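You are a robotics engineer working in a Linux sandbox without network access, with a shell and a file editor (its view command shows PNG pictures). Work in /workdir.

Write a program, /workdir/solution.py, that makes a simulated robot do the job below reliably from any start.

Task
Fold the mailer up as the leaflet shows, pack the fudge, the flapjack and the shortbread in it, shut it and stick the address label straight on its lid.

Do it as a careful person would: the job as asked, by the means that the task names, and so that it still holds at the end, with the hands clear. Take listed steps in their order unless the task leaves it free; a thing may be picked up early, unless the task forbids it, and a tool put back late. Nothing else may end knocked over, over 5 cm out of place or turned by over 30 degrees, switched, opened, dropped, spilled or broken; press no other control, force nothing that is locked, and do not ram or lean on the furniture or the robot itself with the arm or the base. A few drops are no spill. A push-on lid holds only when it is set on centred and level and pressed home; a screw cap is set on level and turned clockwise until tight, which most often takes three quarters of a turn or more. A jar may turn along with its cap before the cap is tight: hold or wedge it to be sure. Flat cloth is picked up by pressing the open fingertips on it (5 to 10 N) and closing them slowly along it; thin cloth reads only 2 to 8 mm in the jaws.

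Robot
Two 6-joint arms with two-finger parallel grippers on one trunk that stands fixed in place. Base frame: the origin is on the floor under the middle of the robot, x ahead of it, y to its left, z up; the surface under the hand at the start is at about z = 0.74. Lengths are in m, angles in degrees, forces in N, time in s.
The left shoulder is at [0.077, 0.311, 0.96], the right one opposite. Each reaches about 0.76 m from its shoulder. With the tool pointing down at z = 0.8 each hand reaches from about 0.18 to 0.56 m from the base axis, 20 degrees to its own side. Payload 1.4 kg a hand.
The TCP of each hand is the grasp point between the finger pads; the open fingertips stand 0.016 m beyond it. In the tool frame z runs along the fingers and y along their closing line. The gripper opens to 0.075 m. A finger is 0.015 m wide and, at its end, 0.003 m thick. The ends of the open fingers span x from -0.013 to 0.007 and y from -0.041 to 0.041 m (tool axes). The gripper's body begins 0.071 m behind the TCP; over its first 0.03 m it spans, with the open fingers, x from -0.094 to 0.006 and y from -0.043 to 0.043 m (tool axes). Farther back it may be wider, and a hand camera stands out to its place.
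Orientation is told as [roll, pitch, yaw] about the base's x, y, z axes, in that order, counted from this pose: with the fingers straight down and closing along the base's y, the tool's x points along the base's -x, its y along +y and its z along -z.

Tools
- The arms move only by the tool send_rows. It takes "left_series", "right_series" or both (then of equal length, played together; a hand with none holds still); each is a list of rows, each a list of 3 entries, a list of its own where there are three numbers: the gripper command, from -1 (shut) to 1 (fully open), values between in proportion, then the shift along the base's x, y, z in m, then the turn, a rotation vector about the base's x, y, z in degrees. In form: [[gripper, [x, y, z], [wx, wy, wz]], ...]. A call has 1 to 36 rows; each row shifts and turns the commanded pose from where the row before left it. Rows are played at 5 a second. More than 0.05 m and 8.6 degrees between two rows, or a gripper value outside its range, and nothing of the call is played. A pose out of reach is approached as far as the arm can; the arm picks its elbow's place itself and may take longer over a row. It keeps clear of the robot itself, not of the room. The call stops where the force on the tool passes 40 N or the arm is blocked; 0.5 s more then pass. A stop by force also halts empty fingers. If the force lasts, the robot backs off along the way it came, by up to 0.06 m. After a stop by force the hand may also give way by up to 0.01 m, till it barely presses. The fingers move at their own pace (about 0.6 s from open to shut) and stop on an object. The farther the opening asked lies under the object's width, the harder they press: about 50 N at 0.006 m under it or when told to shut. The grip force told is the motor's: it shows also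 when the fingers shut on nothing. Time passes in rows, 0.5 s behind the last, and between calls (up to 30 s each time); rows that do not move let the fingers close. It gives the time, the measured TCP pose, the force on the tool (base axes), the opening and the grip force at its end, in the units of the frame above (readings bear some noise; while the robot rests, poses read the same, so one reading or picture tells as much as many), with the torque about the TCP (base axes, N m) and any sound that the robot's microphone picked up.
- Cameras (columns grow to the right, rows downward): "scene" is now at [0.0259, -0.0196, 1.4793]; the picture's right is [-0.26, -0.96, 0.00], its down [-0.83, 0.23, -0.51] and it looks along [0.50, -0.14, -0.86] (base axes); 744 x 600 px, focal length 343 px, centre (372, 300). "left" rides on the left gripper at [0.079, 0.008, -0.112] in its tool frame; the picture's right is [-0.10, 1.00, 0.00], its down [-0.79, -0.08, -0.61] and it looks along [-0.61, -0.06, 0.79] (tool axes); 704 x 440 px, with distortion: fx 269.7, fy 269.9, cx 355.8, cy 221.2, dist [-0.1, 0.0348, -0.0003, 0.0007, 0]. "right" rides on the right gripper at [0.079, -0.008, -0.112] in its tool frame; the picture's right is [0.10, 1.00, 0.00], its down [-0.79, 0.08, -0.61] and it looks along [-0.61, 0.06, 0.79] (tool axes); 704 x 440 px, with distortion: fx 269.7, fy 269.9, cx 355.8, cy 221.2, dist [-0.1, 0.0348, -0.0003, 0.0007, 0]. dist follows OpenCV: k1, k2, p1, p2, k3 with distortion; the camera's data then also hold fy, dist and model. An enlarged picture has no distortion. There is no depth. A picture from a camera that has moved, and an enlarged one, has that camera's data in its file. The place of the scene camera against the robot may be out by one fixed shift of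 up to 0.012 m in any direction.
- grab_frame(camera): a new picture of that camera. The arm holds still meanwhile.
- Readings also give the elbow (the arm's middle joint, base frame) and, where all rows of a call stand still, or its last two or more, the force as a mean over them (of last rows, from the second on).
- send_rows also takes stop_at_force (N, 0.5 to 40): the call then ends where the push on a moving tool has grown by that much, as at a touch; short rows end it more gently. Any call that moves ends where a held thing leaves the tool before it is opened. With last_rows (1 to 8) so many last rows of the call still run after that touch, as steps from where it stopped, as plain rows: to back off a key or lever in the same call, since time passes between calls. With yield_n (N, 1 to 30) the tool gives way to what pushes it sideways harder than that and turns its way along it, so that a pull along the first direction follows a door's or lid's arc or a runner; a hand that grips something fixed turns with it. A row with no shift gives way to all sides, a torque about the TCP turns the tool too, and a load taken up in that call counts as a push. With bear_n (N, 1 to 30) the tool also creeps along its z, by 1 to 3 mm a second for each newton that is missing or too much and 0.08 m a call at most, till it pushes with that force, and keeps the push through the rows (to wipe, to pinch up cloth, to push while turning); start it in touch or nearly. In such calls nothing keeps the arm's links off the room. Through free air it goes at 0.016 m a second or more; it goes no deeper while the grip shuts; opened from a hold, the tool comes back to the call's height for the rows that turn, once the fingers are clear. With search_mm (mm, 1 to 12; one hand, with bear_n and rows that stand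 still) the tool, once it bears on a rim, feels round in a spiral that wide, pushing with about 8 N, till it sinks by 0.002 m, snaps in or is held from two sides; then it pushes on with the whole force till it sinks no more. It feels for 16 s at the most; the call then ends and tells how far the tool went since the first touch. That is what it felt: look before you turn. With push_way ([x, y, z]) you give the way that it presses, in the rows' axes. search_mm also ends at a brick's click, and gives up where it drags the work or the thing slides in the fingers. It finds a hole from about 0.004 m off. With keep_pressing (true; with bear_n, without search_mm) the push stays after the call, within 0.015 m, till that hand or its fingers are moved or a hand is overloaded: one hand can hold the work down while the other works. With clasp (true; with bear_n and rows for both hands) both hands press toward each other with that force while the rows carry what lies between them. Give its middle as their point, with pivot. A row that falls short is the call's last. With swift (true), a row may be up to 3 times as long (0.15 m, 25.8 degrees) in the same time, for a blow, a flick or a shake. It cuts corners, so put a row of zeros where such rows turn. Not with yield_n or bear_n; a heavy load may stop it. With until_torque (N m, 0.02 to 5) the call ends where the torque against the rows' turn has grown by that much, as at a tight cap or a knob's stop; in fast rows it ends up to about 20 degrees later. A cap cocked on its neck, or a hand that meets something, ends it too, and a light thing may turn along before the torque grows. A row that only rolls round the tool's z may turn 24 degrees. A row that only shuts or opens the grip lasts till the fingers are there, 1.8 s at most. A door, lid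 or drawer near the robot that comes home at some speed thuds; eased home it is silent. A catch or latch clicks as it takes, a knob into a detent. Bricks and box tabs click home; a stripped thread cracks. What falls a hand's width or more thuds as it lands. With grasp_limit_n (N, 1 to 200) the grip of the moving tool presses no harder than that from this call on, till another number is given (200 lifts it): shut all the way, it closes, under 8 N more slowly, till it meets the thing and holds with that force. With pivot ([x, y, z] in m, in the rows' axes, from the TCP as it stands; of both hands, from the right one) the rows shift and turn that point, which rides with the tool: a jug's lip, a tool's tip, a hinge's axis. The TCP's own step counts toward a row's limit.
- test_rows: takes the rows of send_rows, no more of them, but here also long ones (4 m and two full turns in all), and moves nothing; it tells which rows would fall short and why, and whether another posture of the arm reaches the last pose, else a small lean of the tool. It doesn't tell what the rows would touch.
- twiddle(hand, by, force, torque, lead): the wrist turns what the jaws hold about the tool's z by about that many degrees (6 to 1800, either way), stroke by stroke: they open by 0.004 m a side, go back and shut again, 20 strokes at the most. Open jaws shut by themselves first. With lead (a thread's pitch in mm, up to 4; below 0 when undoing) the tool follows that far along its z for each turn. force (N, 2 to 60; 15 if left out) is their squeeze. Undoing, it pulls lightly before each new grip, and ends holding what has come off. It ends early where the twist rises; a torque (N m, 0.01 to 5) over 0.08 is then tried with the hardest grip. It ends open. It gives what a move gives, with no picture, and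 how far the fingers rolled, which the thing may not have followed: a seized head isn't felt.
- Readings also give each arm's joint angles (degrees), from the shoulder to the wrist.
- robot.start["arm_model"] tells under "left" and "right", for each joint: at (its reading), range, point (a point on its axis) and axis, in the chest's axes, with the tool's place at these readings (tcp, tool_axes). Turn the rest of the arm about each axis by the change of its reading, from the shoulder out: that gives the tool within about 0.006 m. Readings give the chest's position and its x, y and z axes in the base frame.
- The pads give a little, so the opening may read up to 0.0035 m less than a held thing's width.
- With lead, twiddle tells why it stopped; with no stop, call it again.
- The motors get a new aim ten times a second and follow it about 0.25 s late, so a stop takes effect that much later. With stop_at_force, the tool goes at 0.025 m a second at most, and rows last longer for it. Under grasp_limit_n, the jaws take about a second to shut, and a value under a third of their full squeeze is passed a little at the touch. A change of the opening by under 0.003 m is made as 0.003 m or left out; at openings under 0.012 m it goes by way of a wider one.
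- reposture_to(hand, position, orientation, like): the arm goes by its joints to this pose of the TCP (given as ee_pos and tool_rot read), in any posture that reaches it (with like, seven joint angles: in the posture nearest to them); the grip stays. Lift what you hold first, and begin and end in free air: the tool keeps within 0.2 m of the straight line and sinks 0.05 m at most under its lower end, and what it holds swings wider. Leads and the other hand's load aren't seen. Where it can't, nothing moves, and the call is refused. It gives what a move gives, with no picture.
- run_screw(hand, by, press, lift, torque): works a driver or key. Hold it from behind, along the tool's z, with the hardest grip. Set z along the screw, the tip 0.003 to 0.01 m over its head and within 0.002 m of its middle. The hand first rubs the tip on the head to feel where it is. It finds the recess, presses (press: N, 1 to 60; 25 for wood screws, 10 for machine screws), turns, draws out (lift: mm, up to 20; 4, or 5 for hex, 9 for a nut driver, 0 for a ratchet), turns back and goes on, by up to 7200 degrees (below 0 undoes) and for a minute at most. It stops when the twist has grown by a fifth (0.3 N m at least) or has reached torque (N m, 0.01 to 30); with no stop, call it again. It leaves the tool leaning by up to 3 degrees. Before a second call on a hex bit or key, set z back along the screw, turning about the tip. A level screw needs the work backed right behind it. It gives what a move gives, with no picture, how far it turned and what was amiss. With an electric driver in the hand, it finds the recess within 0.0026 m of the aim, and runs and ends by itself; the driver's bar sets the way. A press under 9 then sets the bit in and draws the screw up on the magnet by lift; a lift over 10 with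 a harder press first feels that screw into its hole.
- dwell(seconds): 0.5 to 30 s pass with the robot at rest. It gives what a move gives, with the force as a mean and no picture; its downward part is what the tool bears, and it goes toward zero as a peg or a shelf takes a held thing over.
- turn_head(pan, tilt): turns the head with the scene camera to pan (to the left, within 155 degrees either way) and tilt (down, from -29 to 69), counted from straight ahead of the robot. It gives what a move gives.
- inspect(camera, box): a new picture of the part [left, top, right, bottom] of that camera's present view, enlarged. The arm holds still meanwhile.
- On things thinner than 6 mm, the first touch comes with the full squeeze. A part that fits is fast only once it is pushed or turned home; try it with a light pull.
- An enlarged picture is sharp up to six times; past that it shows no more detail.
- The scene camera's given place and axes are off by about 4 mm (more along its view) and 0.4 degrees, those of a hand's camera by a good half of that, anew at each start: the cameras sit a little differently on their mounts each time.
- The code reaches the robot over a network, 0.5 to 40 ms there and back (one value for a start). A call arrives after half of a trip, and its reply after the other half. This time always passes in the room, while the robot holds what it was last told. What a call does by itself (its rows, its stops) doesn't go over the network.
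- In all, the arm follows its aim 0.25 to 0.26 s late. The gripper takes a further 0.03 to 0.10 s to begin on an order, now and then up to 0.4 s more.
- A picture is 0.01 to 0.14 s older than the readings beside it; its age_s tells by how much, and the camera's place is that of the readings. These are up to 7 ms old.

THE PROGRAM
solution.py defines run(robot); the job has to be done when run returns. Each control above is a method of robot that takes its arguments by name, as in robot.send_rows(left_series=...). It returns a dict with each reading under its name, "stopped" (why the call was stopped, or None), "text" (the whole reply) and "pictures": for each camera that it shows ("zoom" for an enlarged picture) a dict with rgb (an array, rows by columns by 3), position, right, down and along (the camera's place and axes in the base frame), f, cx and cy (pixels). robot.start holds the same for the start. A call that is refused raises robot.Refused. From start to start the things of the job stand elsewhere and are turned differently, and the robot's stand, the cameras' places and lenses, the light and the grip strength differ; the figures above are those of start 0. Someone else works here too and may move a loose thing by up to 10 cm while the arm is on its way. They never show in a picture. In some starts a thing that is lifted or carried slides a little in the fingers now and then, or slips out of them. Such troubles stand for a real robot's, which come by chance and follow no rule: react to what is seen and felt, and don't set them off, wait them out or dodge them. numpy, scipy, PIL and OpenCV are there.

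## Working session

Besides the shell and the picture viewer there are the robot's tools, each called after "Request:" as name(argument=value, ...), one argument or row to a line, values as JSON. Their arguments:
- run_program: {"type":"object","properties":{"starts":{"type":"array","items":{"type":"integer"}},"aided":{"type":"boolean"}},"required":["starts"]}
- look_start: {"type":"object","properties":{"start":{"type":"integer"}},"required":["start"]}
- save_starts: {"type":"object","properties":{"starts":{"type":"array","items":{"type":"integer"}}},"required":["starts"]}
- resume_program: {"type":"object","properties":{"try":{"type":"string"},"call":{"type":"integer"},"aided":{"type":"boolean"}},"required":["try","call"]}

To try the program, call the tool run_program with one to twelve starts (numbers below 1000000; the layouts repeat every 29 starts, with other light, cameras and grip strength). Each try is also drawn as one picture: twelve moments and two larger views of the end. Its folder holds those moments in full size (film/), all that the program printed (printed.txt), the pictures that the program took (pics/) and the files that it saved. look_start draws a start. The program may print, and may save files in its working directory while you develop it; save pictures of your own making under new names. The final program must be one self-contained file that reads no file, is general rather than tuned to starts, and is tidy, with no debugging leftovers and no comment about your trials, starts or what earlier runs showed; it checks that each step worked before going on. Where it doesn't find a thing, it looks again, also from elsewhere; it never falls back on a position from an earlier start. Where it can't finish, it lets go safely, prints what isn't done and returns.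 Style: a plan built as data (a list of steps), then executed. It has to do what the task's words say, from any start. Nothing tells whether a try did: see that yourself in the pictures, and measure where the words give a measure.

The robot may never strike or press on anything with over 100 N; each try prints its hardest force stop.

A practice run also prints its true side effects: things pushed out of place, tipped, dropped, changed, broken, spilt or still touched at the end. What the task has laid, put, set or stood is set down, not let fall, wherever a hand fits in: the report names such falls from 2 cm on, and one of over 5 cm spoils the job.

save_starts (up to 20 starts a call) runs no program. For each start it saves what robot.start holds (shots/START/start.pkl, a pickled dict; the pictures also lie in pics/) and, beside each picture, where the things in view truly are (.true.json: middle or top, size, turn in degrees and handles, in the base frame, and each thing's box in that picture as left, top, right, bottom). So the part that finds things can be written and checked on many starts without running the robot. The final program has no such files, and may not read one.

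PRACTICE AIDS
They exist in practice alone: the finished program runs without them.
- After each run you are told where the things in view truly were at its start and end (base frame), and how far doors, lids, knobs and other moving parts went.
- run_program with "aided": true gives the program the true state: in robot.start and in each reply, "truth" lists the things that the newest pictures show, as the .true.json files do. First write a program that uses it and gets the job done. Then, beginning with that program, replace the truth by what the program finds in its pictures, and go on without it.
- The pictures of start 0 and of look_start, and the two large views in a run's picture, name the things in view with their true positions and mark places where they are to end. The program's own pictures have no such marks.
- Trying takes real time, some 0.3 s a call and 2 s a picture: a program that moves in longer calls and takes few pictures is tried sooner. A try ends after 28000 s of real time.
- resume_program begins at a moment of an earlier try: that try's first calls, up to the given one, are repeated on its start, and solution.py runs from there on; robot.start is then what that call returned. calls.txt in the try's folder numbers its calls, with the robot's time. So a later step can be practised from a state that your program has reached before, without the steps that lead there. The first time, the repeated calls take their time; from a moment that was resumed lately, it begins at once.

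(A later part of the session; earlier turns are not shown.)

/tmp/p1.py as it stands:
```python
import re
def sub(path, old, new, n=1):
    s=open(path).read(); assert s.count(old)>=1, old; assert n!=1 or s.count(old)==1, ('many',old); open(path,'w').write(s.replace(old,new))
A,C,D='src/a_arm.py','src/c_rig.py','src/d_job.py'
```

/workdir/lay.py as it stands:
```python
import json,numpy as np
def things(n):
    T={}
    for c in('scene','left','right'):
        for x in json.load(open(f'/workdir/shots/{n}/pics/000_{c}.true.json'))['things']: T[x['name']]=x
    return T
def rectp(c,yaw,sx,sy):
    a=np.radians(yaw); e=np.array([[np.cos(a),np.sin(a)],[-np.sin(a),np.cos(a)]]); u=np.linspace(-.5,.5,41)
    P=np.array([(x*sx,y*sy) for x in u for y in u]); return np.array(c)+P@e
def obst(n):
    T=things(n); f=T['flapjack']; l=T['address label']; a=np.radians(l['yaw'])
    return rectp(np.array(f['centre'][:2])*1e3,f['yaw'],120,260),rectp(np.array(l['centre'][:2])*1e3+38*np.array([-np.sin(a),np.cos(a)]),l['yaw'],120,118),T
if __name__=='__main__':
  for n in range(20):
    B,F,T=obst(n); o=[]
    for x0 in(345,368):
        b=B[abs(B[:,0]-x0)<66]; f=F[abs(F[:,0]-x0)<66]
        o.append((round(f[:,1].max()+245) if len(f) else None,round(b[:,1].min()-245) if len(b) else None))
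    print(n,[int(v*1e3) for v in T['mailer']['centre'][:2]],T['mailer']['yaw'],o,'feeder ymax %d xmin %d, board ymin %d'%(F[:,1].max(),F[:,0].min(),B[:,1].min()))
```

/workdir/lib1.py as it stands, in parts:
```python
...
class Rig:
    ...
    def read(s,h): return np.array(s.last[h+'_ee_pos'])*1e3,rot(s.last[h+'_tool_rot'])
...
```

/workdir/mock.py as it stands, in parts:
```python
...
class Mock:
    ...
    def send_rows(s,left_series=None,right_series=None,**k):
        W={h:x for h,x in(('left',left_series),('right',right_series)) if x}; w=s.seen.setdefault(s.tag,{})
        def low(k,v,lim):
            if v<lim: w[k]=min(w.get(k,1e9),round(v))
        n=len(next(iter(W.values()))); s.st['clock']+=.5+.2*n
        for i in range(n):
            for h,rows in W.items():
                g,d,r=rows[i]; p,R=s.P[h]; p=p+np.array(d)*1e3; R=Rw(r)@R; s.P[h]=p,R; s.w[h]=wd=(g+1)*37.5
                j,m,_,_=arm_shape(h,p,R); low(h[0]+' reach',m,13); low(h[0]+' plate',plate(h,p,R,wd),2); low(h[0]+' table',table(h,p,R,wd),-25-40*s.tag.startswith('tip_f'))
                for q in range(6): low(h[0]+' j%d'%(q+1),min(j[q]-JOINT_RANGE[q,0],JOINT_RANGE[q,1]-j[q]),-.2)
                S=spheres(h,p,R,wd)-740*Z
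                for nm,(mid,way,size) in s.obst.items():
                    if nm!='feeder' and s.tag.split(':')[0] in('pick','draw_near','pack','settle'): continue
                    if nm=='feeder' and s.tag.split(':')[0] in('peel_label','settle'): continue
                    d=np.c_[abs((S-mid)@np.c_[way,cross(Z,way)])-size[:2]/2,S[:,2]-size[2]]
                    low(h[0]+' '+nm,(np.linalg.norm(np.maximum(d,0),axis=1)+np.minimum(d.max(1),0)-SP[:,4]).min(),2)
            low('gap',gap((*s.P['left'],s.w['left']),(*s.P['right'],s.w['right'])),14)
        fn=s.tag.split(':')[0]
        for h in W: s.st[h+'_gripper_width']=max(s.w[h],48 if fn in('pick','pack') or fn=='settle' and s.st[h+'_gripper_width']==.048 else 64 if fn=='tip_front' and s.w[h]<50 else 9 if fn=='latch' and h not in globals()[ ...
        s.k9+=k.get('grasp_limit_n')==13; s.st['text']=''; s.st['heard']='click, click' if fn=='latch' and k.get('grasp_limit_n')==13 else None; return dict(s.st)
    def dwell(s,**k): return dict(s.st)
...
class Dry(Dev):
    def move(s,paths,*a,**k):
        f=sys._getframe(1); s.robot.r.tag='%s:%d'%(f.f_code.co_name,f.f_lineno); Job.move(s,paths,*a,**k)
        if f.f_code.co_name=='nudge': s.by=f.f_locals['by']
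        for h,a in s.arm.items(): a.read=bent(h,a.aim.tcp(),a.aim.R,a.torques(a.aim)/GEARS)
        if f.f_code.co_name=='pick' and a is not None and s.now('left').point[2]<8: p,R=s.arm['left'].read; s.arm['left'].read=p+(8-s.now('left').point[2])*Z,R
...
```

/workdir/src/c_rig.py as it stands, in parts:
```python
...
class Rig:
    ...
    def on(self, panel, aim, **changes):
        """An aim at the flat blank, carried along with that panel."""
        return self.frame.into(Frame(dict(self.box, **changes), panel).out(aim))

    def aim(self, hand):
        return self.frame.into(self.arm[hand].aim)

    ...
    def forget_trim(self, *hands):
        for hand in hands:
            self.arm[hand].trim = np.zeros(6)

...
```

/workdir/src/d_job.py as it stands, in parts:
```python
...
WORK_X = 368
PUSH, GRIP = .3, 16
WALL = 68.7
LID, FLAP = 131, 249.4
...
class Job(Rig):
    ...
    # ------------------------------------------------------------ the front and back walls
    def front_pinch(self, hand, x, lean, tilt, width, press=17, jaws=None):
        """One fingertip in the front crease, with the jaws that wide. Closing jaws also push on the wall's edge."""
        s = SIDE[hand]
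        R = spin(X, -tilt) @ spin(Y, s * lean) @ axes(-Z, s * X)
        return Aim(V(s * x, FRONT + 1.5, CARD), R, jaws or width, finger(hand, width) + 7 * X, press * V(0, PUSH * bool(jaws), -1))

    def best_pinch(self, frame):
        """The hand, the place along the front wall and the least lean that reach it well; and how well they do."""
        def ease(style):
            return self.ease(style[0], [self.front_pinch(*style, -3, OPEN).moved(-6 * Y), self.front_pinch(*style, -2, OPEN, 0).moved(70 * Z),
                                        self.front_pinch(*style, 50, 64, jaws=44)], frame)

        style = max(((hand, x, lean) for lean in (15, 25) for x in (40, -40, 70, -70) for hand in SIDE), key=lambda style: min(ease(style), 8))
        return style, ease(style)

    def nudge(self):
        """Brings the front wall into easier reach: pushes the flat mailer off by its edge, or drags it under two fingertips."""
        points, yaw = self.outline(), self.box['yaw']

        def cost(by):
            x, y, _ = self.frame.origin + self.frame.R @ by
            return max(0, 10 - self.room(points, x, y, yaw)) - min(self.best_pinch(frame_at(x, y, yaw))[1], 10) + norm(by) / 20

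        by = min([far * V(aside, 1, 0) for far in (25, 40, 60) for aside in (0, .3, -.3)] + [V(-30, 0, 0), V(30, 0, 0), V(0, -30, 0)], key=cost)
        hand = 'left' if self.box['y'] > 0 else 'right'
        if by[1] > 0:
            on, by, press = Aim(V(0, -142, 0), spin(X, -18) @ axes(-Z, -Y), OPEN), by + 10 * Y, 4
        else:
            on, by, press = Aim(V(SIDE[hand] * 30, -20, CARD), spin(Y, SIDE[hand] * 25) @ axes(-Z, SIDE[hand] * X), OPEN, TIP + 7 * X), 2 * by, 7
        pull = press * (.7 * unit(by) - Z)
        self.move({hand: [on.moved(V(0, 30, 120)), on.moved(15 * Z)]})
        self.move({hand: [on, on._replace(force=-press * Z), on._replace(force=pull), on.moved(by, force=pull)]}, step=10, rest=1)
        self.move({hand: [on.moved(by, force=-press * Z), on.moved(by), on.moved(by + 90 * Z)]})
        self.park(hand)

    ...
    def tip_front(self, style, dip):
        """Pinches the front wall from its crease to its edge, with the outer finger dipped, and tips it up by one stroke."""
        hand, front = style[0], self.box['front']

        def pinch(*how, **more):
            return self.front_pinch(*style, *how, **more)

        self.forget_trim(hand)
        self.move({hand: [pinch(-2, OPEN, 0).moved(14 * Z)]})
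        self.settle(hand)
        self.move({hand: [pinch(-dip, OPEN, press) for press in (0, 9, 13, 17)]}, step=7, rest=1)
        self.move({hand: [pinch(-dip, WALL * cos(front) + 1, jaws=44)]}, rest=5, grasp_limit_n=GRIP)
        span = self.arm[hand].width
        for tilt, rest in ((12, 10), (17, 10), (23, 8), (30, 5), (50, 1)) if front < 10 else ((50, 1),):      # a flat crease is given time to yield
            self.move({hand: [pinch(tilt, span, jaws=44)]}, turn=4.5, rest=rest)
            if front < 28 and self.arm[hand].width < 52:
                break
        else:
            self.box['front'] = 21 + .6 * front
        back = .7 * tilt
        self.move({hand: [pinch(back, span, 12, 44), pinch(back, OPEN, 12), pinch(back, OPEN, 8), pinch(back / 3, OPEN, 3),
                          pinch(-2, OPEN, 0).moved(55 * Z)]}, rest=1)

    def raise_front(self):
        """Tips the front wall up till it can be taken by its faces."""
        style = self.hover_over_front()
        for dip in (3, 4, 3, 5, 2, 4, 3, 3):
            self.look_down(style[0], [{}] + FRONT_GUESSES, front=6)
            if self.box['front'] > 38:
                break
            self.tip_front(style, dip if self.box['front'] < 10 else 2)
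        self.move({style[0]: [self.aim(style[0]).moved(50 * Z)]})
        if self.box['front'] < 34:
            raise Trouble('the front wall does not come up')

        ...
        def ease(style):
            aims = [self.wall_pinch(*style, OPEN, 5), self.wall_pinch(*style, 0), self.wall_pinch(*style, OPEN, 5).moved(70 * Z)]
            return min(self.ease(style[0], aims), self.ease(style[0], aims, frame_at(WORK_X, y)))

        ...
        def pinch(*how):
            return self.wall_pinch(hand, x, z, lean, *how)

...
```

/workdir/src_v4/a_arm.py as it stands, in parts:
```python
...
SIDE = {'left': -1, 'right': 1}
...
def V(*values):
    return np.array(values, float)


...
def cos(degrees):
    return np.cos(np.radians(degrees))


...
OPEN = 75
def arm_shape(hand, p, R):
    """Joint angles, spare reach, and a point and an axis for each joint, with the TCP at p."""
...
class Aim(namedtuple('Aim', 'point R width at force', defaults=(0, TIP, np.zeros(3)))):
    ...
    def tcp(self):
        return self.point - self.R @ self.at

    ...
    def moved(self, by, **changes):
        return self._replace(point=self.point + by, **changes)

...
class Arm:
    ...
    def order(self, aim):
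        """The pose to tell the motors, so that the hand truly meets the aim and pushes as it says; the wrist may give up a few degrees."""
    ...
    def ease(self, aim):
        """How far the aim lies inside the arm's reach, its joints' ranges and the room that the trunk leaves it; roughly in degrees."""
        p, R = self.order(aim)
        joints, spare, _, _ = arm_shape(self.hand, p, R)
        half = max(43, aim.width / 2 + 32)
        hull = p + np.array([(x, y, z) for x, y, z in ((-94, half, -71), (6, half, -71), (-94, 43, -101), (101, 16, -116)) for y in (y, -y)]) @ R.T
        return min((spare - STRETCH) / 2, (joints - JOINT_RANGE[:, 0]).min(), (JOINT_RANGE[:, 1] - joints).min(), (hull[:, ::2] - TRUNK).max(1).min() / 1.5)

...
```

```bash
cd /workdir && for s in 10 11 2 5; do ./lf 089_start$s 'fit|find_|park|withdraw|^cal|stand_aside' | sed -E 's/tip_front://' | cut -c1-110 | grep -v 'hover'; done
```

```text
/workdir/runs/089_start10
== saved 00 at call 31 28s M(353 26 0|-94) 
34 32s nudge:968 l [-0 1.9 3.8][0.5 -0 -0.2] F[2 2 1] w74.7/0 M(353 26 0|-94) 
35 34s nudge:969 l [-7.1 -6.1 4.7][-0.8 1 -0.8] F[-2 -5 4] w74.7/0 M(389 16 1|-94) 
36 36s nudge:970 l [-1.8 -0.4 -2.3][-0.4 0.1 -0.1] F[-1 -1 -2] w74.7/0 M(389 16 1|-94) 
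43 44s 999 r [-0 2 4.3][0.3 -0 -0.3] F[0 0 2] w74.7/0 M(389 16 1|-94) 
46 48s 1001 r [1.1 -0.4 0.4][-0.9 0.6 -0.5] F[4 0 22] w74.3/0 M(389 15 1|-94) 
47 51s 1002 r [3.2 -0.8 -0.3][-0.9 -0.1 -0.9] F[2 -6 21] w63.9/12 M(387 15 1|-94) 
48 54s 1005 r [3.7 -3.9 -0.2][-0.4 -1.3 -0.5] F[1 -8 19] w63.9/13 M(388 15 0|-94) front=14
49 57s 1005 r [3.9 12 -2.9][2.6 -0.7 -0.1] F[-1 -4 16] w43.0/0 M(396 15 1|-94) 
50 59s 1011 r [-1.3 0.1 -4.3][-0.3 0.7 0.5] F[-1 1 0] w75.0/0 M(396 15 1|-94) 
52 60s 999 r [-0.2 -1.5 3.5][-0 0.2 0.1] F[5 -4 4] w75.0/0 M(396 15 1|-94) 
54 64s 1001 r [1.1 2.6 0.6][-1.6 1.1 -1.7] F[3 5 22] w74.5/0 M(396 15 1|-94) 
55 66s 1002 r [1.5 -2.6 0.1][-1.5 0.3 -1.1] F[4 -6 20] w60.5/10 M(395 16 1|-94) 
56 STOP stopped in row 6 (right hand): the force on the tool passed its limit 
56 67s 1005 r [1.3 1.3 -1.2][0.3 -0.3 -0.1] F[-1 1 1] w55.7/0 M(417 16 1|-94) 
!! step 1 raise the front wall [('raise_front', 1021), ('tip_front', 1005), ('move', 1756), ('move', 671)] Tro
70 83s 999 l [-0.8 2.4 2.3][0.2 0.1 0.3] F[0 1 5] w75.0/0 M(418 16 1|-94) 
72 86s 1001 l [1.4 -1.2 0.3][-0.7 -0.7 0.1] F[0 4 18] w74.5/0 M(418 16 0|-94) 
73 88s 1002 l [-1.4 -4.8 -0.3][-0.9 -0.4 0.3] F[1 -4 19] w62.1/13 M(415 17 1|-94) 
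74 91s 1005 l [-2.7 -9.2 0.6][-1.3 1.1 -0.2] F[1 -6 16] w61.4/13 M(415 17 0|-94) front=15
75 94s 1005 l [-3 -9.4 1.1][-1.4 1.4 -0.4] F[1 -7 16] w61.4/13 M(415 17 0|-94) front=20
76 97s 1005 l [-3.2 -9.8 2 ][-1.4 1.4 -0.7] F[1 -6 16] w61.4/13 M(415 17 0|-94) front=25
77 98s 1005 l [-3.5 -10 3.3][-1.8 1.4 -0.9] F[1 -6 15] w61.2/12 M(415 17 0|-94) front=33
78 101s 1005 l [0.1 8.1 -2.7][9.5 -5.2 -1.2] F[0 -2 17] w43.2/0 M(428 12 1|-94) front=10
79 104s 1011 l [2.9 0.9 -3.7][-0.4 -0.2 -0.4] F[1 2 1] w74.5/0 M(428 12 1|-94) front=12
81 105s 999 l [1.8 -0.6 2.3][0 -0.2 0 ] F[0 -1 2] w74.5/0 M(428 12 1|-94) front=12
83 108s 1001 l [0.8 -1.3 -0.1][-0.1 -0.3 -0.1] F[1 1 18] w74.5/0 M(428 12 1|-94) front=12
84 110s 1002 l [-0.6 -1.4 -0.1][0.2 0.2 -0.1] F[1 -3 17] w64.2/15 M(426 12 1|-94) front=12
85 STOP stopped in row 13 (left hand): the force on the tool passed its limit 
85 113s 1005 l [1.2 5.3 -4.5][1.4 -0.5 -0.4] F[0 0 0] w61.6/0 M(426 12 0|-94) front=22
!! step 1 raise the front wall [('raise_front', 1021), ('tip_front', 1005), ('move', 1756), ('move', 671)] Tro
GAVE UP at 1
/workdir/runs/089_start11
== saved 00 at call 31 26s M(342 -106 0|-85) 
34 30s nudge:968 r [3 1.8 2.7][0.5 0.2 0.1] F[0 0 2] w74.9/0 M(342 -106 0|-85) 
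35 33s nudge:969 r [4.2 -2.6 3 ][-1 -0.5 0.7] F[-3 -2 2] w74.9/1 M(405 -117 1|-85) 
36 35s nudge:970 r [1 1.4 -2.8][-0.4 -0.1 0.3] F[0 -2 -3] w74.9/0 M(405 -117 1|-85) 
43 42s 999 r [2.1 2.4 3.4][0.5 -0.3 0.1] F[1 0 2] w74.9/0 M(405 -117 1|-85) 
45 45s 1001 r [0.1 -1.1 -1.1][-0.8 0.4 -0.7] F[0 0 17] w74.6/0 M(405 -117 1|-85) 
46 46s 1002 r [0.5 -5.1 -1.8][-1.3 0.3 -0.3] F[-2 -8 15] w61.9/13 M(403 -117 1|-85) 
47 50s 1005 r [1.6 -9.8 -0.6][-1.9 -0.4 -0.2] F[-1 -5 14] w61.6/16 M(403 -117 0|-85) front=15
48 53s 1005 r [1.9 -10.2 0.2][-1.9 -0.6 -0.1] F[-2 -6 14] w61.4/14 M(403 -117 0|-85) front=20
49 55s 1005 r [1.8 -10.1 0.9][-2.3 -0.7 0.1] F[-1 -5 14] w61.4/15 M(403 -117 0|-85) front=26
50 57s 1005 r [2.1 -10.6 2.3][-2.3 -0.9 0.4] F[0 -5 14] w61.1/14 M(403 -117 0|-85) front=33
51 STOP stopped in row 6 (right hand): the force on the tool passed its limit 
51 59s 1005 r [-0.8 5.6 -5.3][1.6 0.4 0.3] F[1 -4 3] w60.8/0 M(407 -117 0|-86) front=19
!! step 1 raise the front wall [('raise_front', 1021), ('tip_front', 1005), ('move', 1756), ('move', 671)] Tro
66 73s 999 r [2.1 2.6 2.7][0.5 -0.2 -0.4] F[0 1 4] w74.9/0 M(407 -117 1|-85) front=19
68 76s 1001 r [-1.6 -1.1 -1.9][-0.2 0.1 0.1] F[2 3 16] w74.9/0 M(407 -117 1|-85) front=19
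69 78s 1002 r [0.3 -1.3 -1.7][-0.4 -0.4 0.2] F[0 -2 15] w63.2/13 M(406 -117 1|-86) front=19
70 STOP stopped in row 13 (right hand): the force on the tool passed its limit
70 81s 1005 r [-0.8 5.8 -5 ][1.6 0.4 0.3] F[1 -10 5] w54.3/6 M(431 -113 0|-89) front=63
!! step 1 raise the front wall [('raise_front', 1021), ('tip_front', 1005), ('move', 1756), ('move', 671)] Tro
GAVE UP at 1
/workdir/runs/089_start2
== saved 00 at call 31 27s M(441 -147 0|-88) 
34 31s nudge:968 r [2.4 1.3 2.7][0.4 -0.1 0.5] F[0 1 3] w75.0/0 M(441 -147 0|-88) 
35 34s nudge:969 r [0.8 -1.7 1 ][-0.2 -0.6 -0.2] F[0 -4 2] w75.0/0 M(484 -136 1|-89) 
36 35s nudge:970 r [-0.7 -0.6 -2.4][-0.2 -0.2 0.3] F[0 -1 -1] w75.0/0 M(484 -136 1|-89) 
43 42s 999 r [1.6 2.9 3.3][0.4 -0.1 -0.3] F[0 3 -2] w74.8/0 M(484 -136 1|-89) 
45 46s 1001 r [1.6 -2.9 -2 ][-0.9 0.1 -1.1] F[-1 2 19] w74.3/0 M(484 -136 0|-89) 
46 47s 1002 r [2.8 -4.9 -1.9][-1.1 0 -1 ] F[0 -3 15] w64.5/14 M(481 -136 1|-89) 
47 51s 1005 r [3.3 -8.9 -1.8][-1.9 -1.1 -0.6] F[-1 -7 15] w64.3/12 M(481 -136 0|-89) front=15
48 54s 1005 r [3.3 -9.2 -1.4][-2 -1.1 -0.4] F[-2 -5 15] w64.3/13 M(481 -136 0|-89) front=20
49 56s 1005 r [3.5 -9.6 -0.5][-2.1 -1.1 -0.2] F[0 -6 15] w64.3/15 M(481 -136 0|-89) front=26
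50 58s 1005 r [3.4 -10.1 0.3][-1.9 -1.4 0.1] F[0 -4 13] w64.0/15 M(481 -136 0|-89) front=33
51 60s 1005 r [2.1 -4.1 1.4][11.1 1.1 -0.9] F[-2 6 18] w63.8/13 M(488 -134 0|-89) front=39
52 63s 1011 r [-2.2 -0.3 -3.1][-0.2 0.6 0.4] F[0 2 0] w74.8/0 M(488 -134 1|-89) front=16
54 64s 999 r [-1.3 2 3.6][0.5 0.6 0.3] F[0 0 4] w74.8/0 M(488 -134 1|-89) front=16
56 67s 1001 r [1.3 -2.7 -1.6][-0.5 -0.4 -0.6] F[1 -2 19] w74.8/0 M(488 -134 1|-89) front=12
57 69s 1002 r [3.1 -1.6 -1.7][-0.2 -1.3 -0.5] F[0 -5 16] w64.3/14 M(487 -134 1|-89) front=13
58 72s 1005 r [3.7 -2.9 1 ][11.5 0.2 -1.1] F[0 -12 21] w63.0/13 M(491 -134 0|-89) front=52
59 75s 1011 r [1.7 -0.3 -5 ][-0.6 -0.1 -0.3] F[-1 3 -1] w75.0/0 M(491 -134 1|-89) front=23
61 76s 999 r [-0.1 0.9 1.8][-0 0 -0] F[0 -2 2] w75.0/0 M(491 -134 1|-89) front=23
64 81s 1001 r [2 -1.6 -1.8][-0.4 -0.3 -0.4] F[1 -4 18] w75.0/0 M(491 -134 1|-89) front=23
65 82s 1002 r [3.4 -0.4 -1.6][0.2 -0.6 -0.1] F[0 -8 13] w57.1/14 M(489 -135 1|-89) front=30
66 STOP stopped in row 11 (right hand): the force on the tool passed its limit
66 85s 1005 r [-0.2 5.5 -4.3][1.4 0.2 0.3] F[-1 5 2] w47.9/3 M(480 -135 0|-90) front=68
!! step 1 raise the front wall [('raise_front', 1021), ('tip_front', 1005), ('move', 1756), ('move', 671)] Tro
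82 100s 999 r [2 0.2 2.5][0.2 -0.1 -0.1] F[0 1 2] w74.5/0 M(489 -135 1|-89) front=33
84 103s 1001 r [1.3 -0.5 -1.7][-0.1 -0.4 -0.3] F[0 1 19] w74.5/0 M(489 -135 1|-89) front=32
85 105s 1002 r [2.2 2.1 -2 ][0.2 -0.7 0.2] F[0 -10 17] w51.0/2 M(488 -136 1|-89) front=39
86 STOP stopped in row 4 (right hand): the held thing left the tool; the comma
87 109s 1005 r [2.6 -1 -2 ][13 0.5 0.1] F[-2 -4 21] w42.2/0 M(489 -135 0|-89) 
88 112s 1011 r [0.4 3.1 -5.6][0.3 -0.1 -0 ] F[2 2 0] w75.0/0 M(489 -135 1|-89) front=44
90 113s raise_front:1022 r [-0.4 1.6 -8.7][0.1 -0.3 0.1] F[1 -1 -3] w75.0/0 M(489 -135 1|-89) front=44
== saved 01 at call 90 113s M(489 -135 1|-89) front=44
/workdir/runs/089_start5
== saved 00 at call 31 28s M(383 -176 0|-106) 
37 33s 999 r [0.3 0.3 2.1][0 -0.2 -0.3] F[2 -1 3] w74.6/0 M(383 -176 0|-106) 
40 37s 1001 r [1.2 1.4 0.7][-0.6 0.3 -0.1] F[2 3 21] w74.4/0 M(383 -176 0|-106) 
41 39s 1002 r [1.3 -0.9 0.1][-0.8 -0.1 -0.4] F[1 -4 20] w67.1/10 M(381 -176 1|-106) 
42 42s 1005 r [1.3 -3.3 0.2][0 -0.9 -0.2] F[-1 -6 16] w66.0/12 M(382 -176 0|-106) front=14
43 45s 1005 r [1.3 -3.8 0.4][-0.1 -1 -0.1] F[0 -6 17] w66.0/10 M(382 -176 0|-106) front=19
44 48s 1005 r [0.9 -4.5 0.9][-0.9 -0.8 0.1] F[-2 -5 15] w65.0/15 M(382 -176 0|-106) front=25
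45 50s 1005 r [1.1 -4.5 1.7][-0.7 -0.6 0 ] F[-2 -5 15] w64.7/14 M(382 -176 0|-106) front=32
46 52s 1005 r [-0.1 -3.9 4.7][-1.1 -0.6 0.5] F[-3 -3 14] w64.5/12 M(382 -176 0|-106) front=52
47 54s 1011 r [-2.8 0.1 -2.4][-0.5 0.5 0.4] F[-1 1 0] w74.9/0 M(382 -176 1|-106) front=20
49 56s 999 r [0.6 0.5 4.2][-0.2 0.3 -0 ] F[0 0 2] w74.9/0 M(382 -176 1|-106) front=20
51 59s 1001 r [1.2 1.2 0.5][0.1 -0.3 0 ] F[0 2 21] w74.9/0 M(382 -176 1|-106) front=20
52 61s 1002 r [2.1 -0.3 -0.2][0.2 -0.5 -0.2] F[1 -6 20] w62.9/12 M(380 -175 1|-105) front=21
53 64s 1005 r [0.1 -2.2 6.9][-0.5 0.1 0.9] F[-5 1 16] w54.6/9 M(380 -175 0|-105) front=76
54 67s 1011 r [-1.5 0.2 -3.7][-0.1 -0.1 0.2] F[-1 1 -1] w74.9/0 M(382 -176 1|-105) front=36
56 69s 999 r [-0.5 -0.8 3.9][0 0.1 -0.2] F[0 0 4] w74.9/0 M(382 -176 1|-105) front=36
58 72s 1001 r [2.3 0.8 0.3][-0.1 -0.6 0 ] F[1 1 20] w74.9/0 M(382 -176 1|-105) front=36
59 74s 1002 r [2.3 4.5 0.2][0.8 -0.9 0.2] F[0 -3 19] w47.8/7 M(381 -176 1|-106) front=43
60 STOP stopped in row 2 (right hand): the held thing left the tool; the comma
61 78s 1005 r [1.6 0 3.6][-0.6 0.6 0.5] F[-3 -3 16] w43.4/0 M(381 -176 0|-105) front=98
62 81s 1011 r [0 3.4 -8 ][0.1 -0.1 0.4] F[-1 2 -1] w74.9/0 M(381 -176 1|-105) front=49
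64 82s raise_front:1022 r [-0.5 2.7 -10 ][0.3 -0.5 0.6] F[1 0 -4] w74.9/0 M(381 -176 1|-105) front=49
== saved 01 at call 64 82s M(381 -176 1|-105) front=49
```

```bash
cd /workdir && python3 - <<'E'
exec(open('/tmp/p1.py').read())
sub(D,'''    def front_pinch(self, hand, x, lean, tilt, width, press=17, jaws=None):
        """One fingertip in the front crease, with the jaws that wide. Closing jaws also push on the wall's edge."""
''','''    def front_pinch(self, hand, x, lean, tilt, width, press=17, jaws=None, push=0):
        """One fingertip in the front crease, with the jaws that wide; the other may push on the wall's edge."""
''')
sub(D,"press * V(0, PUSH * bool(jaws), -1))","V(0, push, -press))")
sub(D,"self.front_pinch(*style, 50, 64, jaws=44)], frame)","self.front_pinch(*style, 48, 64)], frame)")
sub(D,"PUSH, GRIP = .3, 16\n","")
s=open(D).read()
a=s.index("        self.move({hand: [pinch(-dip, WALL * cos(front)"); b=s.index("    def raise_front(")
s=s[:a]+'''        if front < 10:              # a flat crease is given time to yield, and the inner finger must not slide up on the wall
            jaws, limit, push, stages = WALL - 4, 200, 5, ((12, 5, 10), (17, 5, 10), (23, 4, 8), (30, 2, 5), (50, 0, 1))
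        else:
            jaws, limit, push, stages = 44, 14, 0, ((50, 0, 1),)
        self.move({hand: [pinch(-dip, WALL * cos(front) + 1, 17, jaws, push)]}, rest=5, grasp_limit_n=limit)
        span = self.arm[hand].width
        for tilt, push, rest in stages:
            self.move({hand: [pinch(tilt, span, 17, jaws, push)]}, turn=4.5, rest=rest)
            if front < 28 and self.arm[hand].squeeze < 2:
                break
        else:
            self.box['front'] = 21 + .6 * front
        back = .7 * tilt
        self.move({hand: [pinch(back, span, 12, jaws), pinch(back, OPEN, 12), pinch(back, OPEN, 8), pinch(back / 3, OPEN, 3),
                          pinch(-2, OPEN, 0).moved(55 * Z)]}, rest=1)

'''+s[b:]
open(D,'w').write(s)
sub(A,'''        joints, spare, _, _ = arm_shape(self.hand, p, R)
        half =''','''        told, spare, _, _ = arm_shape(self.hand, p, R)
        joints = np.array([told, arm_shape(self.hand, aim.tcp(), aim.R)[0] - self.offsets * V(s, 1, 1, 1, -s, s)] if aim.force.any() else told)
        half =''')
sub(A,'''roughly in degrees."""
        p, R = self.order(aim)
''','''roughly in degrees."""
        (p, R), s = self.order(aim), SIDE[self.hand]
''')
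sub('mock.py',"s.st['text']='';","s.st['text']='';") 
E
./mk; ./mall 200
```

```text
0 52s ('left', 40, 25) 17
1 51s ('right', 70, 15) 16
2 70s ('right', 40, 25) -10; NUDGE[  0. -30.] room38; ('right', -40, 25) -0; NUDGE[  0. -30.] room53; ('right', 70, 25) 4
3 52s ('left', -70, 15) 6
4 51s ('left', 40, 15) 17
5 51s ('right', -40, 15) 11
6 52s ('left', -40, 15) 16
7 60s ('right', -70, 15) -2; NUDGE[12. 40.] room12; ('right', -40, 25) 9
8 62s ('left', -70, 15) -14; NUDGE[-18.  60.] room19; ('left', 70, 25) 8
     nudge:969 r plate=-2
9 51s ('right', -40, 15) 11
10 61s ('right', -40, 15) -8; NUDGE[12. 40.] room16; ('right', 40, 25) 7
11 61s ('right', 70, 25) -16; NUDGE[-18.  60.] room38; ('left', 70, 25) 10
     nudge:969 r plate=0
12 51s ('left', 40, 15) 22
13 52s ('left', 70, 15) 18
14 51s ('right', -40, 15) 13
15 61s ('right', 70, 25) -8; NUDGE[18. 60.] room31; ('left', 40, 25) 6
16 63s ('right', -70, 15) 3; NUDGE[-30.   0.] room28; ('right', -70, 15) 6
17 61s ('right', -70, 25) -0; NUDGE[-7.5 25. ] room37; ('right', -40, 25) 9
18 61s ('left', -70, 25) -8; NUDGE[12. 40.] room41; ('left', 40, 25) 10
19 51s ('left', 70, 25) 10
```

```bash
cd /workdir && python3 - <<'E'
exec(open('/tmp/p1.py').read())
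sub(D,"self.front_pinch(*style, 48, 64)], frame)","self.front_pinch(*style, 38, 64)], frame)")
sub(D,"key=lambda style: min(ease(style), 8))","key=lambda style: min(ease(style), 12))")
sub(D,"""        self.forget_trim(hand)
        self.move({hand: [pinch(-2, OPEN, 0).moved(14 * Z)]})
""","""        self.forget_trim(hand)
        most = next((tilt for tilt in (50, 46, 42) if self.ease(hand, [pinch(tilt, 64)]) > 2), 38)
        self.move({hand: [pinch(-2, OPEN, 0).moved(14 * Z)]})
""")
sub(D,"(30, 2, 5), (50, 0, 1))","(30, 2, 5), (most, 0, 1))")
sub(D,"((50, 0, 1),)","((most, 0, 1),)")
sub(D,"self.box['front'] = 21 + .6 * front","self.box['front'] = .6 * (front + most) - 9")
sub(D,"for dip in (3, 4, 3, 5, 2, 4, 3, 3):","for dip in (3, 4, 3, 5, 2, 4, 3, 3, 3):")
sub(D,"self.move({hand: [on.moved(V(0, 30, 120)), on.moved(15 * Z)]})","self.move({hand: [on.moved(V(0, 60, 150)), on.moved(V(0, 10, 70)), on.moved(15 * Z)]})")
E
./mk; ./mall 200
```

```text
0 52s ('left', 70, 15) 15
1 61s ('right', 40, 15) 15
2 107s ('right', -70, 25) 10
3 52s ('left', -70, 15) 11
4 51s ('left', 40, 15) 30
5 51s ('right', -40, 15) 14
6 52s ('left', -40, 15) 19
7 70s ('left', 70, 25) -2; NUDGE[12. 40.] room12; ('right', -40, 15) 17
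8 90s ('left', -70, 15) -14; NUDGE[ 0. 60.] room35; ('left', 40, 15) 13
     nudge:969 r plate=-3
9 51s ('right', -40, 15) 24
10 71s ('right', -70, 15) -7; NUDGE[12. 40.] room16; ('left', 40, 25) 13
11 69s ('left', -70, 25) -15; NUDGE[12. 40.] room27; ('right', 70, 25) 9
     nudge:969 r plate=-1
12 51s ('left', 40, 15) 31
13 52s ('left', 40, 15) 14
14 51s ('right', -40, 15) 19
15 88s ('left', -70, 25) -5; NUDGE[ 7.5 25. ] room34; ('right', 70, 25) 9
16 64s ('right', -70, 15) 3; NUDGE[-30.   0.] room28; ('right', -70, 15) 11
17 71s ('right', -40, 15) 0; NUDGE[ 0. 25.] room44; ('right', -70, 25) 14
18 90s ('left', -70, 15) -5; NUDGE[ 0. 40.] room29; ('left', 40, 15) 13
19 61s ('left', 40, 25) 12
```

```bash
cd /workdir && python3 - <<'E'
exec(open('/tmp/p1.py').read())
sub(D,"self.box['front'] = .6 * (front + most) - 9","self.box['front'] = .7 * front + .45 * most - 2")
E
./mk; sed -n 969p solution.py; cat geo.py
```

```text
        self.move({hand: [on, on._replace(force=-press * Z), on._replace(force=pull), on.moved(by, force=pull)]}, step=10, rest=1)
# collision spheres for dry runs (needs a_arm loaded)
SP=np.load('/workdir/spheres.npy'); SP=np.r_[SP[6:7],SP[9:],[[0,x,y,-84,15] for x in(-82,-57,-32,-7) for y in(-26,0,26)],[[0,10,0,-125,6],[0,35,0,-122,6],[0,58,0,-120,6],[0,85,0,-116,16]]]
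SP=np.r_[np.c_[SP,np.zeros(len(SP))],[[0,x,s*y,z,r,s] for s in(-1,1) for x,y,z,r in((-2,1,11,5),(-6,4,-10,8),(-16,4,-12,7),(-6,8,-35,11),(-30,8,-38,11),(-6,14,-62,12),(-30,14,-62,12),(-55,14,-62,12),(-80,14,-66,12),(-8,20,-78,12),(-80,20,-78,12))]]; LK=SP[:,0].astype(int)
def spheres(h,p,R,w=0):
    _,_,P,A=arm_shape(h,p,R); b,sh,e,wr,c,_=P; l=A[1]; k=A[4]; u=unit(c-wr); fa=unit(wr-e)
    O=np.array([p,c,wr]); M=np.array([R,np.c_[k,l,u],np.c_[cross(fa,l),l,fa]])
    return O[LK]+np.einsum('nij,nj->ni',M[LK],SP[:,1:4]+Y*SP[:,5:6]*w/2)
def gap(PL,PR):
    a,b=spheres('left',*PL),spheres('right',*PR); return (np.linalg.norm(a[:,None]-b[None],axis=-1)-SP[:,4][:,None]-SP[:,4]).min()
def plate(h,p,R,w=0):
    a=spheres(h,p,R,w); d=np.c_[a[:,0]-154,a[:,2]-859]
    return (np.linalg.norm(np.maximum(d,0),axis=1)+np.minimum(d.max(1),0)-SP[:,4]-10)[LK<2].min()
def table(h,p,R,w=0):
    a=spheres(h,p,R,w); return (a[:,2]-740-SP[:,4])[(SP[:,3]<-30)|(LK>0)].min()
def margins(h,p,R,w=0):
    j,m,_,_=arm_shape(h,p,R); return m,np.minimum(j-JOINT_RANGE[:,0],JOINT_RANGE[:,1]-j).min(),plate(h,p,R,w),table(h,p,R,w)
```

```bash
cd /workdir && sed -i 's/spin(X, -18) @ axes(-Z, -Y), OPEN)/spin(X, -24) @ axes(-Z, -Y), OPEN)/' src/d_job.py && ./mk && python3 mock.py 7 8 10 11 15 17 18
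```

```text
7 59s ('left', 70, 25) -2; NUDGE[12. 40.] room12; ('right', -40, 15) 17
8 70s ('left', -70, 15) -14; NUDGE[ 0. 60.] room35; ('left', 40, 15) 13
10 60s ('right', -70, 15) -7; NUDGE[12. 40.] room16; ('left', 40, 25) 13
11 59s ('left', -70, 25) -15; NUDGE[12. 40.] room27; ('right', 70, 25) 9
15 67s ('left', -70, 25) -5; NUDGE[ 7.5 25. ] room34; ('right', 70, 25) 9
17 60s ('right', -40, 15) 0; NUDGE[ 0. 25.] room44; ('right', -70, 25) 14
18 69s ('left', -70, 15) -5; NUDGE[ 0. 40.] room29; ('left', 40, 15) 13
```

Request:
run_program(
  starts=[10,11,2],
  aided=true,
)

```text
start 10: the program ran to its end; ended at 146 s after 102 calls; force stops 0; side effects: none; picture: runs/090_start10/film.png
truly, at the start (base frame, m): mailer middle [0.353, 0.026, 0.741], turned -94.0 degrees; fudge middle [0.323, 0.333, 0.756], turned -92.0 degrees; mailer inside top [0.357, 0.026, 0.743], turned -94.0 degrees; flapjack middle [0.41, 0.334, 0.756], turned -89.0 degrees; shortbread middle [0.497, 0.336, 0.756], turned -86.0 degrees; address label middle [0.333, -0.325, 0.815], turned -107.0 degrees; mailer front wall middle [0.258, 0.032, 0.741], turned to 0.0 degrees (shut 90.0, open 0.0); mailer right front ear middle [0.25, -0.09, 0.741], turned to -0.0 degrees (shut 90.0, open 0.0); mailer right outer wall middle [0.344, -0.107, 0.741], turned to 0.0 degrees (shut 90.0, open 0.0); mailer right wall top middle [0.341, -0.145, 0.741], turned to 0.0 degrees (shut 90.0, open 0.0); mailer left front ear middle [0.267, 0.155, 0.741], turned to -0.0 degrees (shut 90.0, open 0.0); mailer back wall middle [0.449, 0.019, 0.741], turned to -0.0 degrees (shut 90.0, open 0.0); mailer right inner wall middle [0.339, -0.182, 0.741], turned to 0.0 degrees (shut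 90.0, open 0.0); mailer right back ear middle [0.439, -0.103, 0.741], turned to 0.0 degrees (shut 90.0, open 0.0); orange t-shirt middle [0.321, 0.561, 0.751], its own corners (two of the hem, then the upper outer ends) [[0.44, 0.585, 0.753], [0.438, 0.52, 0.749], [0.352, 0.491, 0.749], [0.353, 0.634, 0.751]], the middle of its top edge [0.446, 0.564, 0.748], 27% lying open; mailer left outer wall middle [0.362, 0.159, 0.741], turned to 0.0 degrees (shut 90.0, open 0.0)
truly, at the end (base frame, m): mailer middle [0.383, 0.015, 0.742], turned -95.0 degrees; fudge middle [0.323, 0.333, 0.756], turned -92.0 degrees; mailer inside top [0.387, 0.015, 0.743], turned -95.0 degrees; flapjack middle [0.41, 0.334, 0.756], turned -89.0 degrees; shortbread middle [0.497, 0.336, 0.756], turned -86.0 degrees; address label middle [0.333, -0.325, 0.815], turned -107.0 degrees; mailer front wall middle [0.297, 0.023, 0.765], turned to 44.3 degrees (shut 90.0, open 0.0); mailer right front ear middle [0.287, -0.1, 0.765], turned to 0.2 degrees (shut 90.0, open 0.0); mailer right outer wall middle [0.371, -0.117, 0.742], turned to 0.0 degrees (shut 90.0, open 0.0); mailer left front ear middle [0.308, 0.145, 0.765], turned to 0.0 degrees (shut 90.0, open 0.0); mailer right wall top middle [0.368, -0.155, 0.742], turned to -0.0 degrees (shut 90.0, open 0.0); mailer right inner wall middle [0.364, -0.192, 0.742], turned to -0.0 degrees (shut 90.0, open 0.0); mailer back wall middle [0.478, 0.007, 0.742], turned to -0.0 degrees (shut 90.0, open 0.0); mailer left outer wall middle [0.394, 0.148, 0.742], turned to 0.1 degrees (shut 90.0, open 0.0); mailer right back ear middle [0.466, -0.115, 0.742], turned to 0.1 degrees (shut 90.0, open 0.0); home bakes board middle [0.41, 0.334, 0.744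], turned -89.0 degrees
truly, parts that move: mailer front wall turns from 90 (shut) to 0 (open) degrees: 0 at the start, -0.1 to 89.2 on the way, 44.3 at the end; mailer right front ear turns from 90 (shut) to 0 (open) degrees: -0 at the start, -0 to 0.2 on the way, 0.2 at the end; mailer right outer wall turns from 90 (shut) to 0 (open) degrees: 0 at the start, 0 to 0.2 on the way, 0 at the end; mailer right wall top turns from 90 (shut) to 0 (open) degrees: 0 at the start, 0 to 0 on the way, -0 at the end; mailer left front ear turns from 90 (shut) to 0 (open) degrees: -0 at the start, -0 to -0 on the way, 0 at the end; mailer back wall turns from 90 (shut) to 0 (open) degrees: -0 at the start, -0.3 to 0.7 on the way, -0 at the end; mailer right inner wall turns from 90 (shut) to 0 (open) degrees: 0 at the start, 0 to 0 on the way, -0 at the end; mailer right back ear turns from 90 (shut) to 0 (open) degrees: 0 at the start, 0 to 0.1 on the way, 0.1 at the end

start 11: the program ran to its end; ended at 146 s after 104 calls; force stops 0; side effects: none; picture: runs/090_start11/film.png
truly, at the start (base frame, m): mailer middle [0.342, -0.106, 0.741], turned -85.0 degrees; fudge middle [0.335, 0.254, 0.756], turned -86.0 degrees; mailer inside top [0.346, -0.106, 0.743], turned -85.0 degrees; flapjack middle [0.422, 0.264, 0.756], turned -83.0 degrees; shortbread middle [0.508, 0.275, 0.756], turned -80.0 degrees; address label middle [0.362, -0.491, 0.815], turned -59.0 degrees; orange t-shirt middle [0.321, 0.461, 0.751], its own corners (two of the hem, then the upper outer ends) [[0.44, 0.485, 0.753], [0.438, 0.42, 0.749], [0.352, 0.391, 0.749], [0.353, 0.534, 0.751]], the middle of its top edge [0.446, 0.464, 0.748], 27% lying open; mailer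 front wall middle [0.246, -0.114, 0.741], turned to 0.0 degrees (shut 90.0, open 0.0); mailer right front ear middle [0.257, -0.236, 0.741], turned to -0.0 degrees (shut 90.0, open 0.0); mailer right outer wall middle [0.352, -0.239, 0.741], turned to 0.0 degrees (shut 90.0, open 0.0); mailer right wall top middle [0.355, -0.277, 0.741], turned to 0.0 degrees (shut 90.0, open 0.0); mailer back wall middle [0.438, -0.099, 0.741], turned to -0.0 degrees (shut 90.0, open 0.0); mailer right back ear middle [0.446, -0.221, 0.741], turned to 0.0 degrees (shut 90.0, open 0.0); mailer right inner wall middle [0.358, -0.314, 0.741], turned to 0.0 degrees (shut 90.0, open 0.0); mailer left front ear middle [0.237, 0.008, 0.741], turned to -0.0 degrees (shut 90.0, open 0.0); mailer left outer wall middle [0.331, 0.026, 0.741], turned to 0.0 degrees (shut 90.0, open 0.0)
truly, at the end (base frame, m): mailer middle [0.396, -0.099, 0.742], turned -86.0 degrees; fudge middle [0.335, 0.254, 0.756], turned -86.0 degrees; mailer inside top [0.4, -0.099, 0.743], turned -86.0 degrees; flapjack middle [0.422, 0.264, 0.756], turned -83.0 degrees; shortbread middle [0.508, 0.275, 0.756], turned -80.0 degrees; address label middle [0.362, -0.491, 0.815], turned -59.0 degrees; mailer front wall middle [0.312, -0.106, 0.766], turned to 46.3 degrees (shut 90.0, open 0.0); mailer right front ear middle [0.322, -0.228, 0.766], turned to 0.1 degrees (shut 90.0, open 0.0); mailer right outer wall middle [0.406, -0.232, 0.742], turned to 0.4 degrees (shut 90.0, open 0.0); mailer left front ear middle [0.303, 0.016, 0.766], turned to 0.2 degrees (shut 90.0, open 0.0); mailer right wall top middle [0.409, -0.27, 0.742], turned to -0.0 degrees (shut 90.0, open 0.0); mailer right inner wall middle [0.412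, -0.307, 0.742], turned to -0.0 degrees (shut 90.0, open 0.0); mailer left outer wall middle [0.386, 0.033, 0.742], turned to 0.1 degrees (shut 90.0, open 0.0); mailer back wall middle [0.492, -0.092, 0.742], turned to -0.0 degrees (shut 90.0, open 0.0); orange t-shirt middle [0.321, 0.461, 0.751], its own corners (two of the hem, then the upper outer ends) [[0.44, 0.485, 0.753], [0.438, 0.42, 0.749], [0.352, 0.391, 0.749], [0.353, 0.534, 0.751]], the middle of its top edge [0.446, 0.464, 0.748], 27% lying open; mailer right back ear middle [0.5, -0.214, 0.742], turned to 0.0 degrees (shut 90.0, open 0.0)
truly, parts that move: mailer front wall turns from 90 (shut) to 0 (open) degrees: 0 at the start, -0.1 to 94.2 on the way, 46.3 at the end; mailer right front ear turns from 90 (shut) to 0 (open) degrees: -0 at the start, -0 to 0.1 on the way, 0.1 at the end; mailer right outer wall turns from 90 (shut) to 0 (open) degrees: 0 at the start, 0 to 0.5 on the way, 0.4 at the end; mailer right wall top turns from 90 (shut) to 0 (open) degrees: 0 at the start, 0 to 0 on the way, -0 at the end; mailer back wall turns from 90 (shut) to 0 (open) degrees: -0 at the start, -1.1 to 0.4 on the way, -0 at the end; mailer right back ear turns from 90 (shut) to 0 (open) degrees: 0 at the start, 0 to 0 on the way, 0 at the end; mailer right inner wall turns from 90 (shut) to 0 (open) degrees: 0 at the start, 0 to 0 on the way, -0 at the end; mailer left front ear turns from 90 (shut) to 0 (open) degrees: -0 at the start, -0 to 0.2 on the way, 0.2 at the end

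start 2: the program ran to its end; ended at 91 s after 73 calls; force stops 0; side effects: none; picture: runs/090_start2/film.png
truly, at the start (base frame, m): mailer middle [0.441, -0.147, 0.741], turned -88.0 degrees; fudge middle [0.406, 0.218, 0.756], turned -101.0 degrees; mailer inside top [0.445, -0.147, 0.743], turned -88.0 degrees; flapjack middle [0.493, 0.206, 0.756], turned -98.0 degrees; shortbread middle [0.579, 0.194, 0.756], turned -95.0 degrees; address label middle [0.461, -0.51, 0.815], turned -57.0 degrees; mailer front wall middle [0.346, -0.15, 0.741], turned to 0.0 degrees (shut 90.0, open 0.0); mailer right front ear middle [0.351, -0.273, 0.741], turned to -0.0 degrees (shut 90.0, open 0.0); mailer right outer wall middle [0.446, -0.28, 0.741], turned to 0.0 degrees (shut 90.0, open 0.0); mailer right wall top middle [0.447, -0.318, 0.741], turned to 0.0 degrees (shut 90.0, open 0.0); mailer left front ear middle [0.342, -0.028, 0.741], turned to -0.0 degrees (shut 90.0, open 0.0); mailer right inner wall middle [0.449, -0.355, 0.741], turned to 0.0 degrees (shut 90.0, open 0.0); orange t-shirt middle [0.42, 0.411, 0.751], its own corners (two of the hem, then the upper outer ends) [[0.54, 0.435, 0.753], [0.538, 0.37, 0.749], [0.452, 0.341, 0.749], [0.453, 0.484, 0.751]], the middle of its top edge [0.546, 0.414, 0.748], 27% lying open; mailer back wall middle [0.537, -0.144, 0.741], turned to -0.0 degrees (shut 90.0, open 0.0); mailer right back ear middle [0.54, -0.266, 0.741], turned to 0.0 degrees (shut 90.0, open 0.0); mailer left outer wall middle [0.437, -0.014, 0.741], turned to 0.0 degrees (shut 90.0, open 0.0)
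truly, at the end (base frame, m): mailer middle [0.434, -0.147, 0.742], turned -87.0 degrees; fudge middle [0.406, 0.218, 0.756], turned -101.0 degrees; mailer inside top [0.438, -0.146, 0.743], turned -87.0 degrees; flapjack middle [0.493, 0.206, 0.756], turned -98.0 degrees; shortbread middle [0.579, 0.194, 0.756], turned -95.0 degrees; address label middle [0.461, -0.51, 0.815], turned -57.0 degrees; mailer left front ear middle [0.341, -0.03, 0.764], turned to 0.0 degrees (shut 90.0, open 0.0); mailer front wall middle [0.347, -0.152, 0.765], turned to 42.3 degrees (shut 90.0, open 0.0); mailer left outer wall middle [0.426, -0.014, 0.742], turned to 0.0 degrees (shut 90.0, open 0.0); mailer left wall top middle [0.424, 0.024, 0.742], turned to -0.0 degrees (shut 90.0, open 0.0); mailer left inner wall middle [0.422, 0.061, 0.742], turned to -0.0 degrees (shut 90.0, open 0.0); mailer right front ear middle [0.356, -0.274, 0.764], turned to 0.1 degrees (shut 90.0, open 0.0); mailer left back ear middle [0.521, -0.019, 0.742], turned to 0.0 degrees (shut 90.0, open 0.0); mailer back wall middle [0.53, -0.141, 0.742], turned to -0.0 degrees (shut 90.0, open 0.0); mailer right outer wall middle [0.442, -0.279, 0.742], turned to 0.1 degrees (shut 90.0, open 0.0); orange t-shirt middle [0.42, 0.411, 0.751], its own corners (two of the hem, then the upper outer ends) [[0.54, 0.435, 0.753], [0.538, 0.37, 0.749], [0.452, 0.341, 0.749], [0.453, 0.484, 0.751]], the middle of its top edge [0.546, 0.414, 0.748], 27% lying open
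truly, parts that move: mailer front wall turns from 90 (shut) to 0 (open) degrees: 0 at the start, 0 to 85.9 on the way, 42.3 at the end; mailer right front ear turns from 90 (shut) to 0 (open) degrees: -0 at the start, -0 to 0.1 on the way, 0.1 at the end; mailer right outer wall turns from 90 (shut) to 0 (open) degrees: 0 at the start, 0 to 0.4 on the way, 0.1 at the end; mailer right wall top turns from 90 (shut) to 0 (open) degrees: 0 at the start, -0.1 to 0 on the way, -0.1 at the end; mailer left front ear turns from 90 (shut) to 0 (open) degrees: -0 at the start, -0 to -0 on the way, 0 at the end; mailer right inner wall turns from 90 (shut) to 0 (open) degrees: 0 at the start, 0 to 0 on the way, 0 at the end; mailer back wall turns from 90 (shut) to 0 (open) degrees: -0 at the start, -0.1 to 0.8 on the way, -0 at the end; mailer right back ear turns from 90 (shut) to 0 (open) degrees: 0 at the start, 0 to 0 on the way, 0 at the end
```

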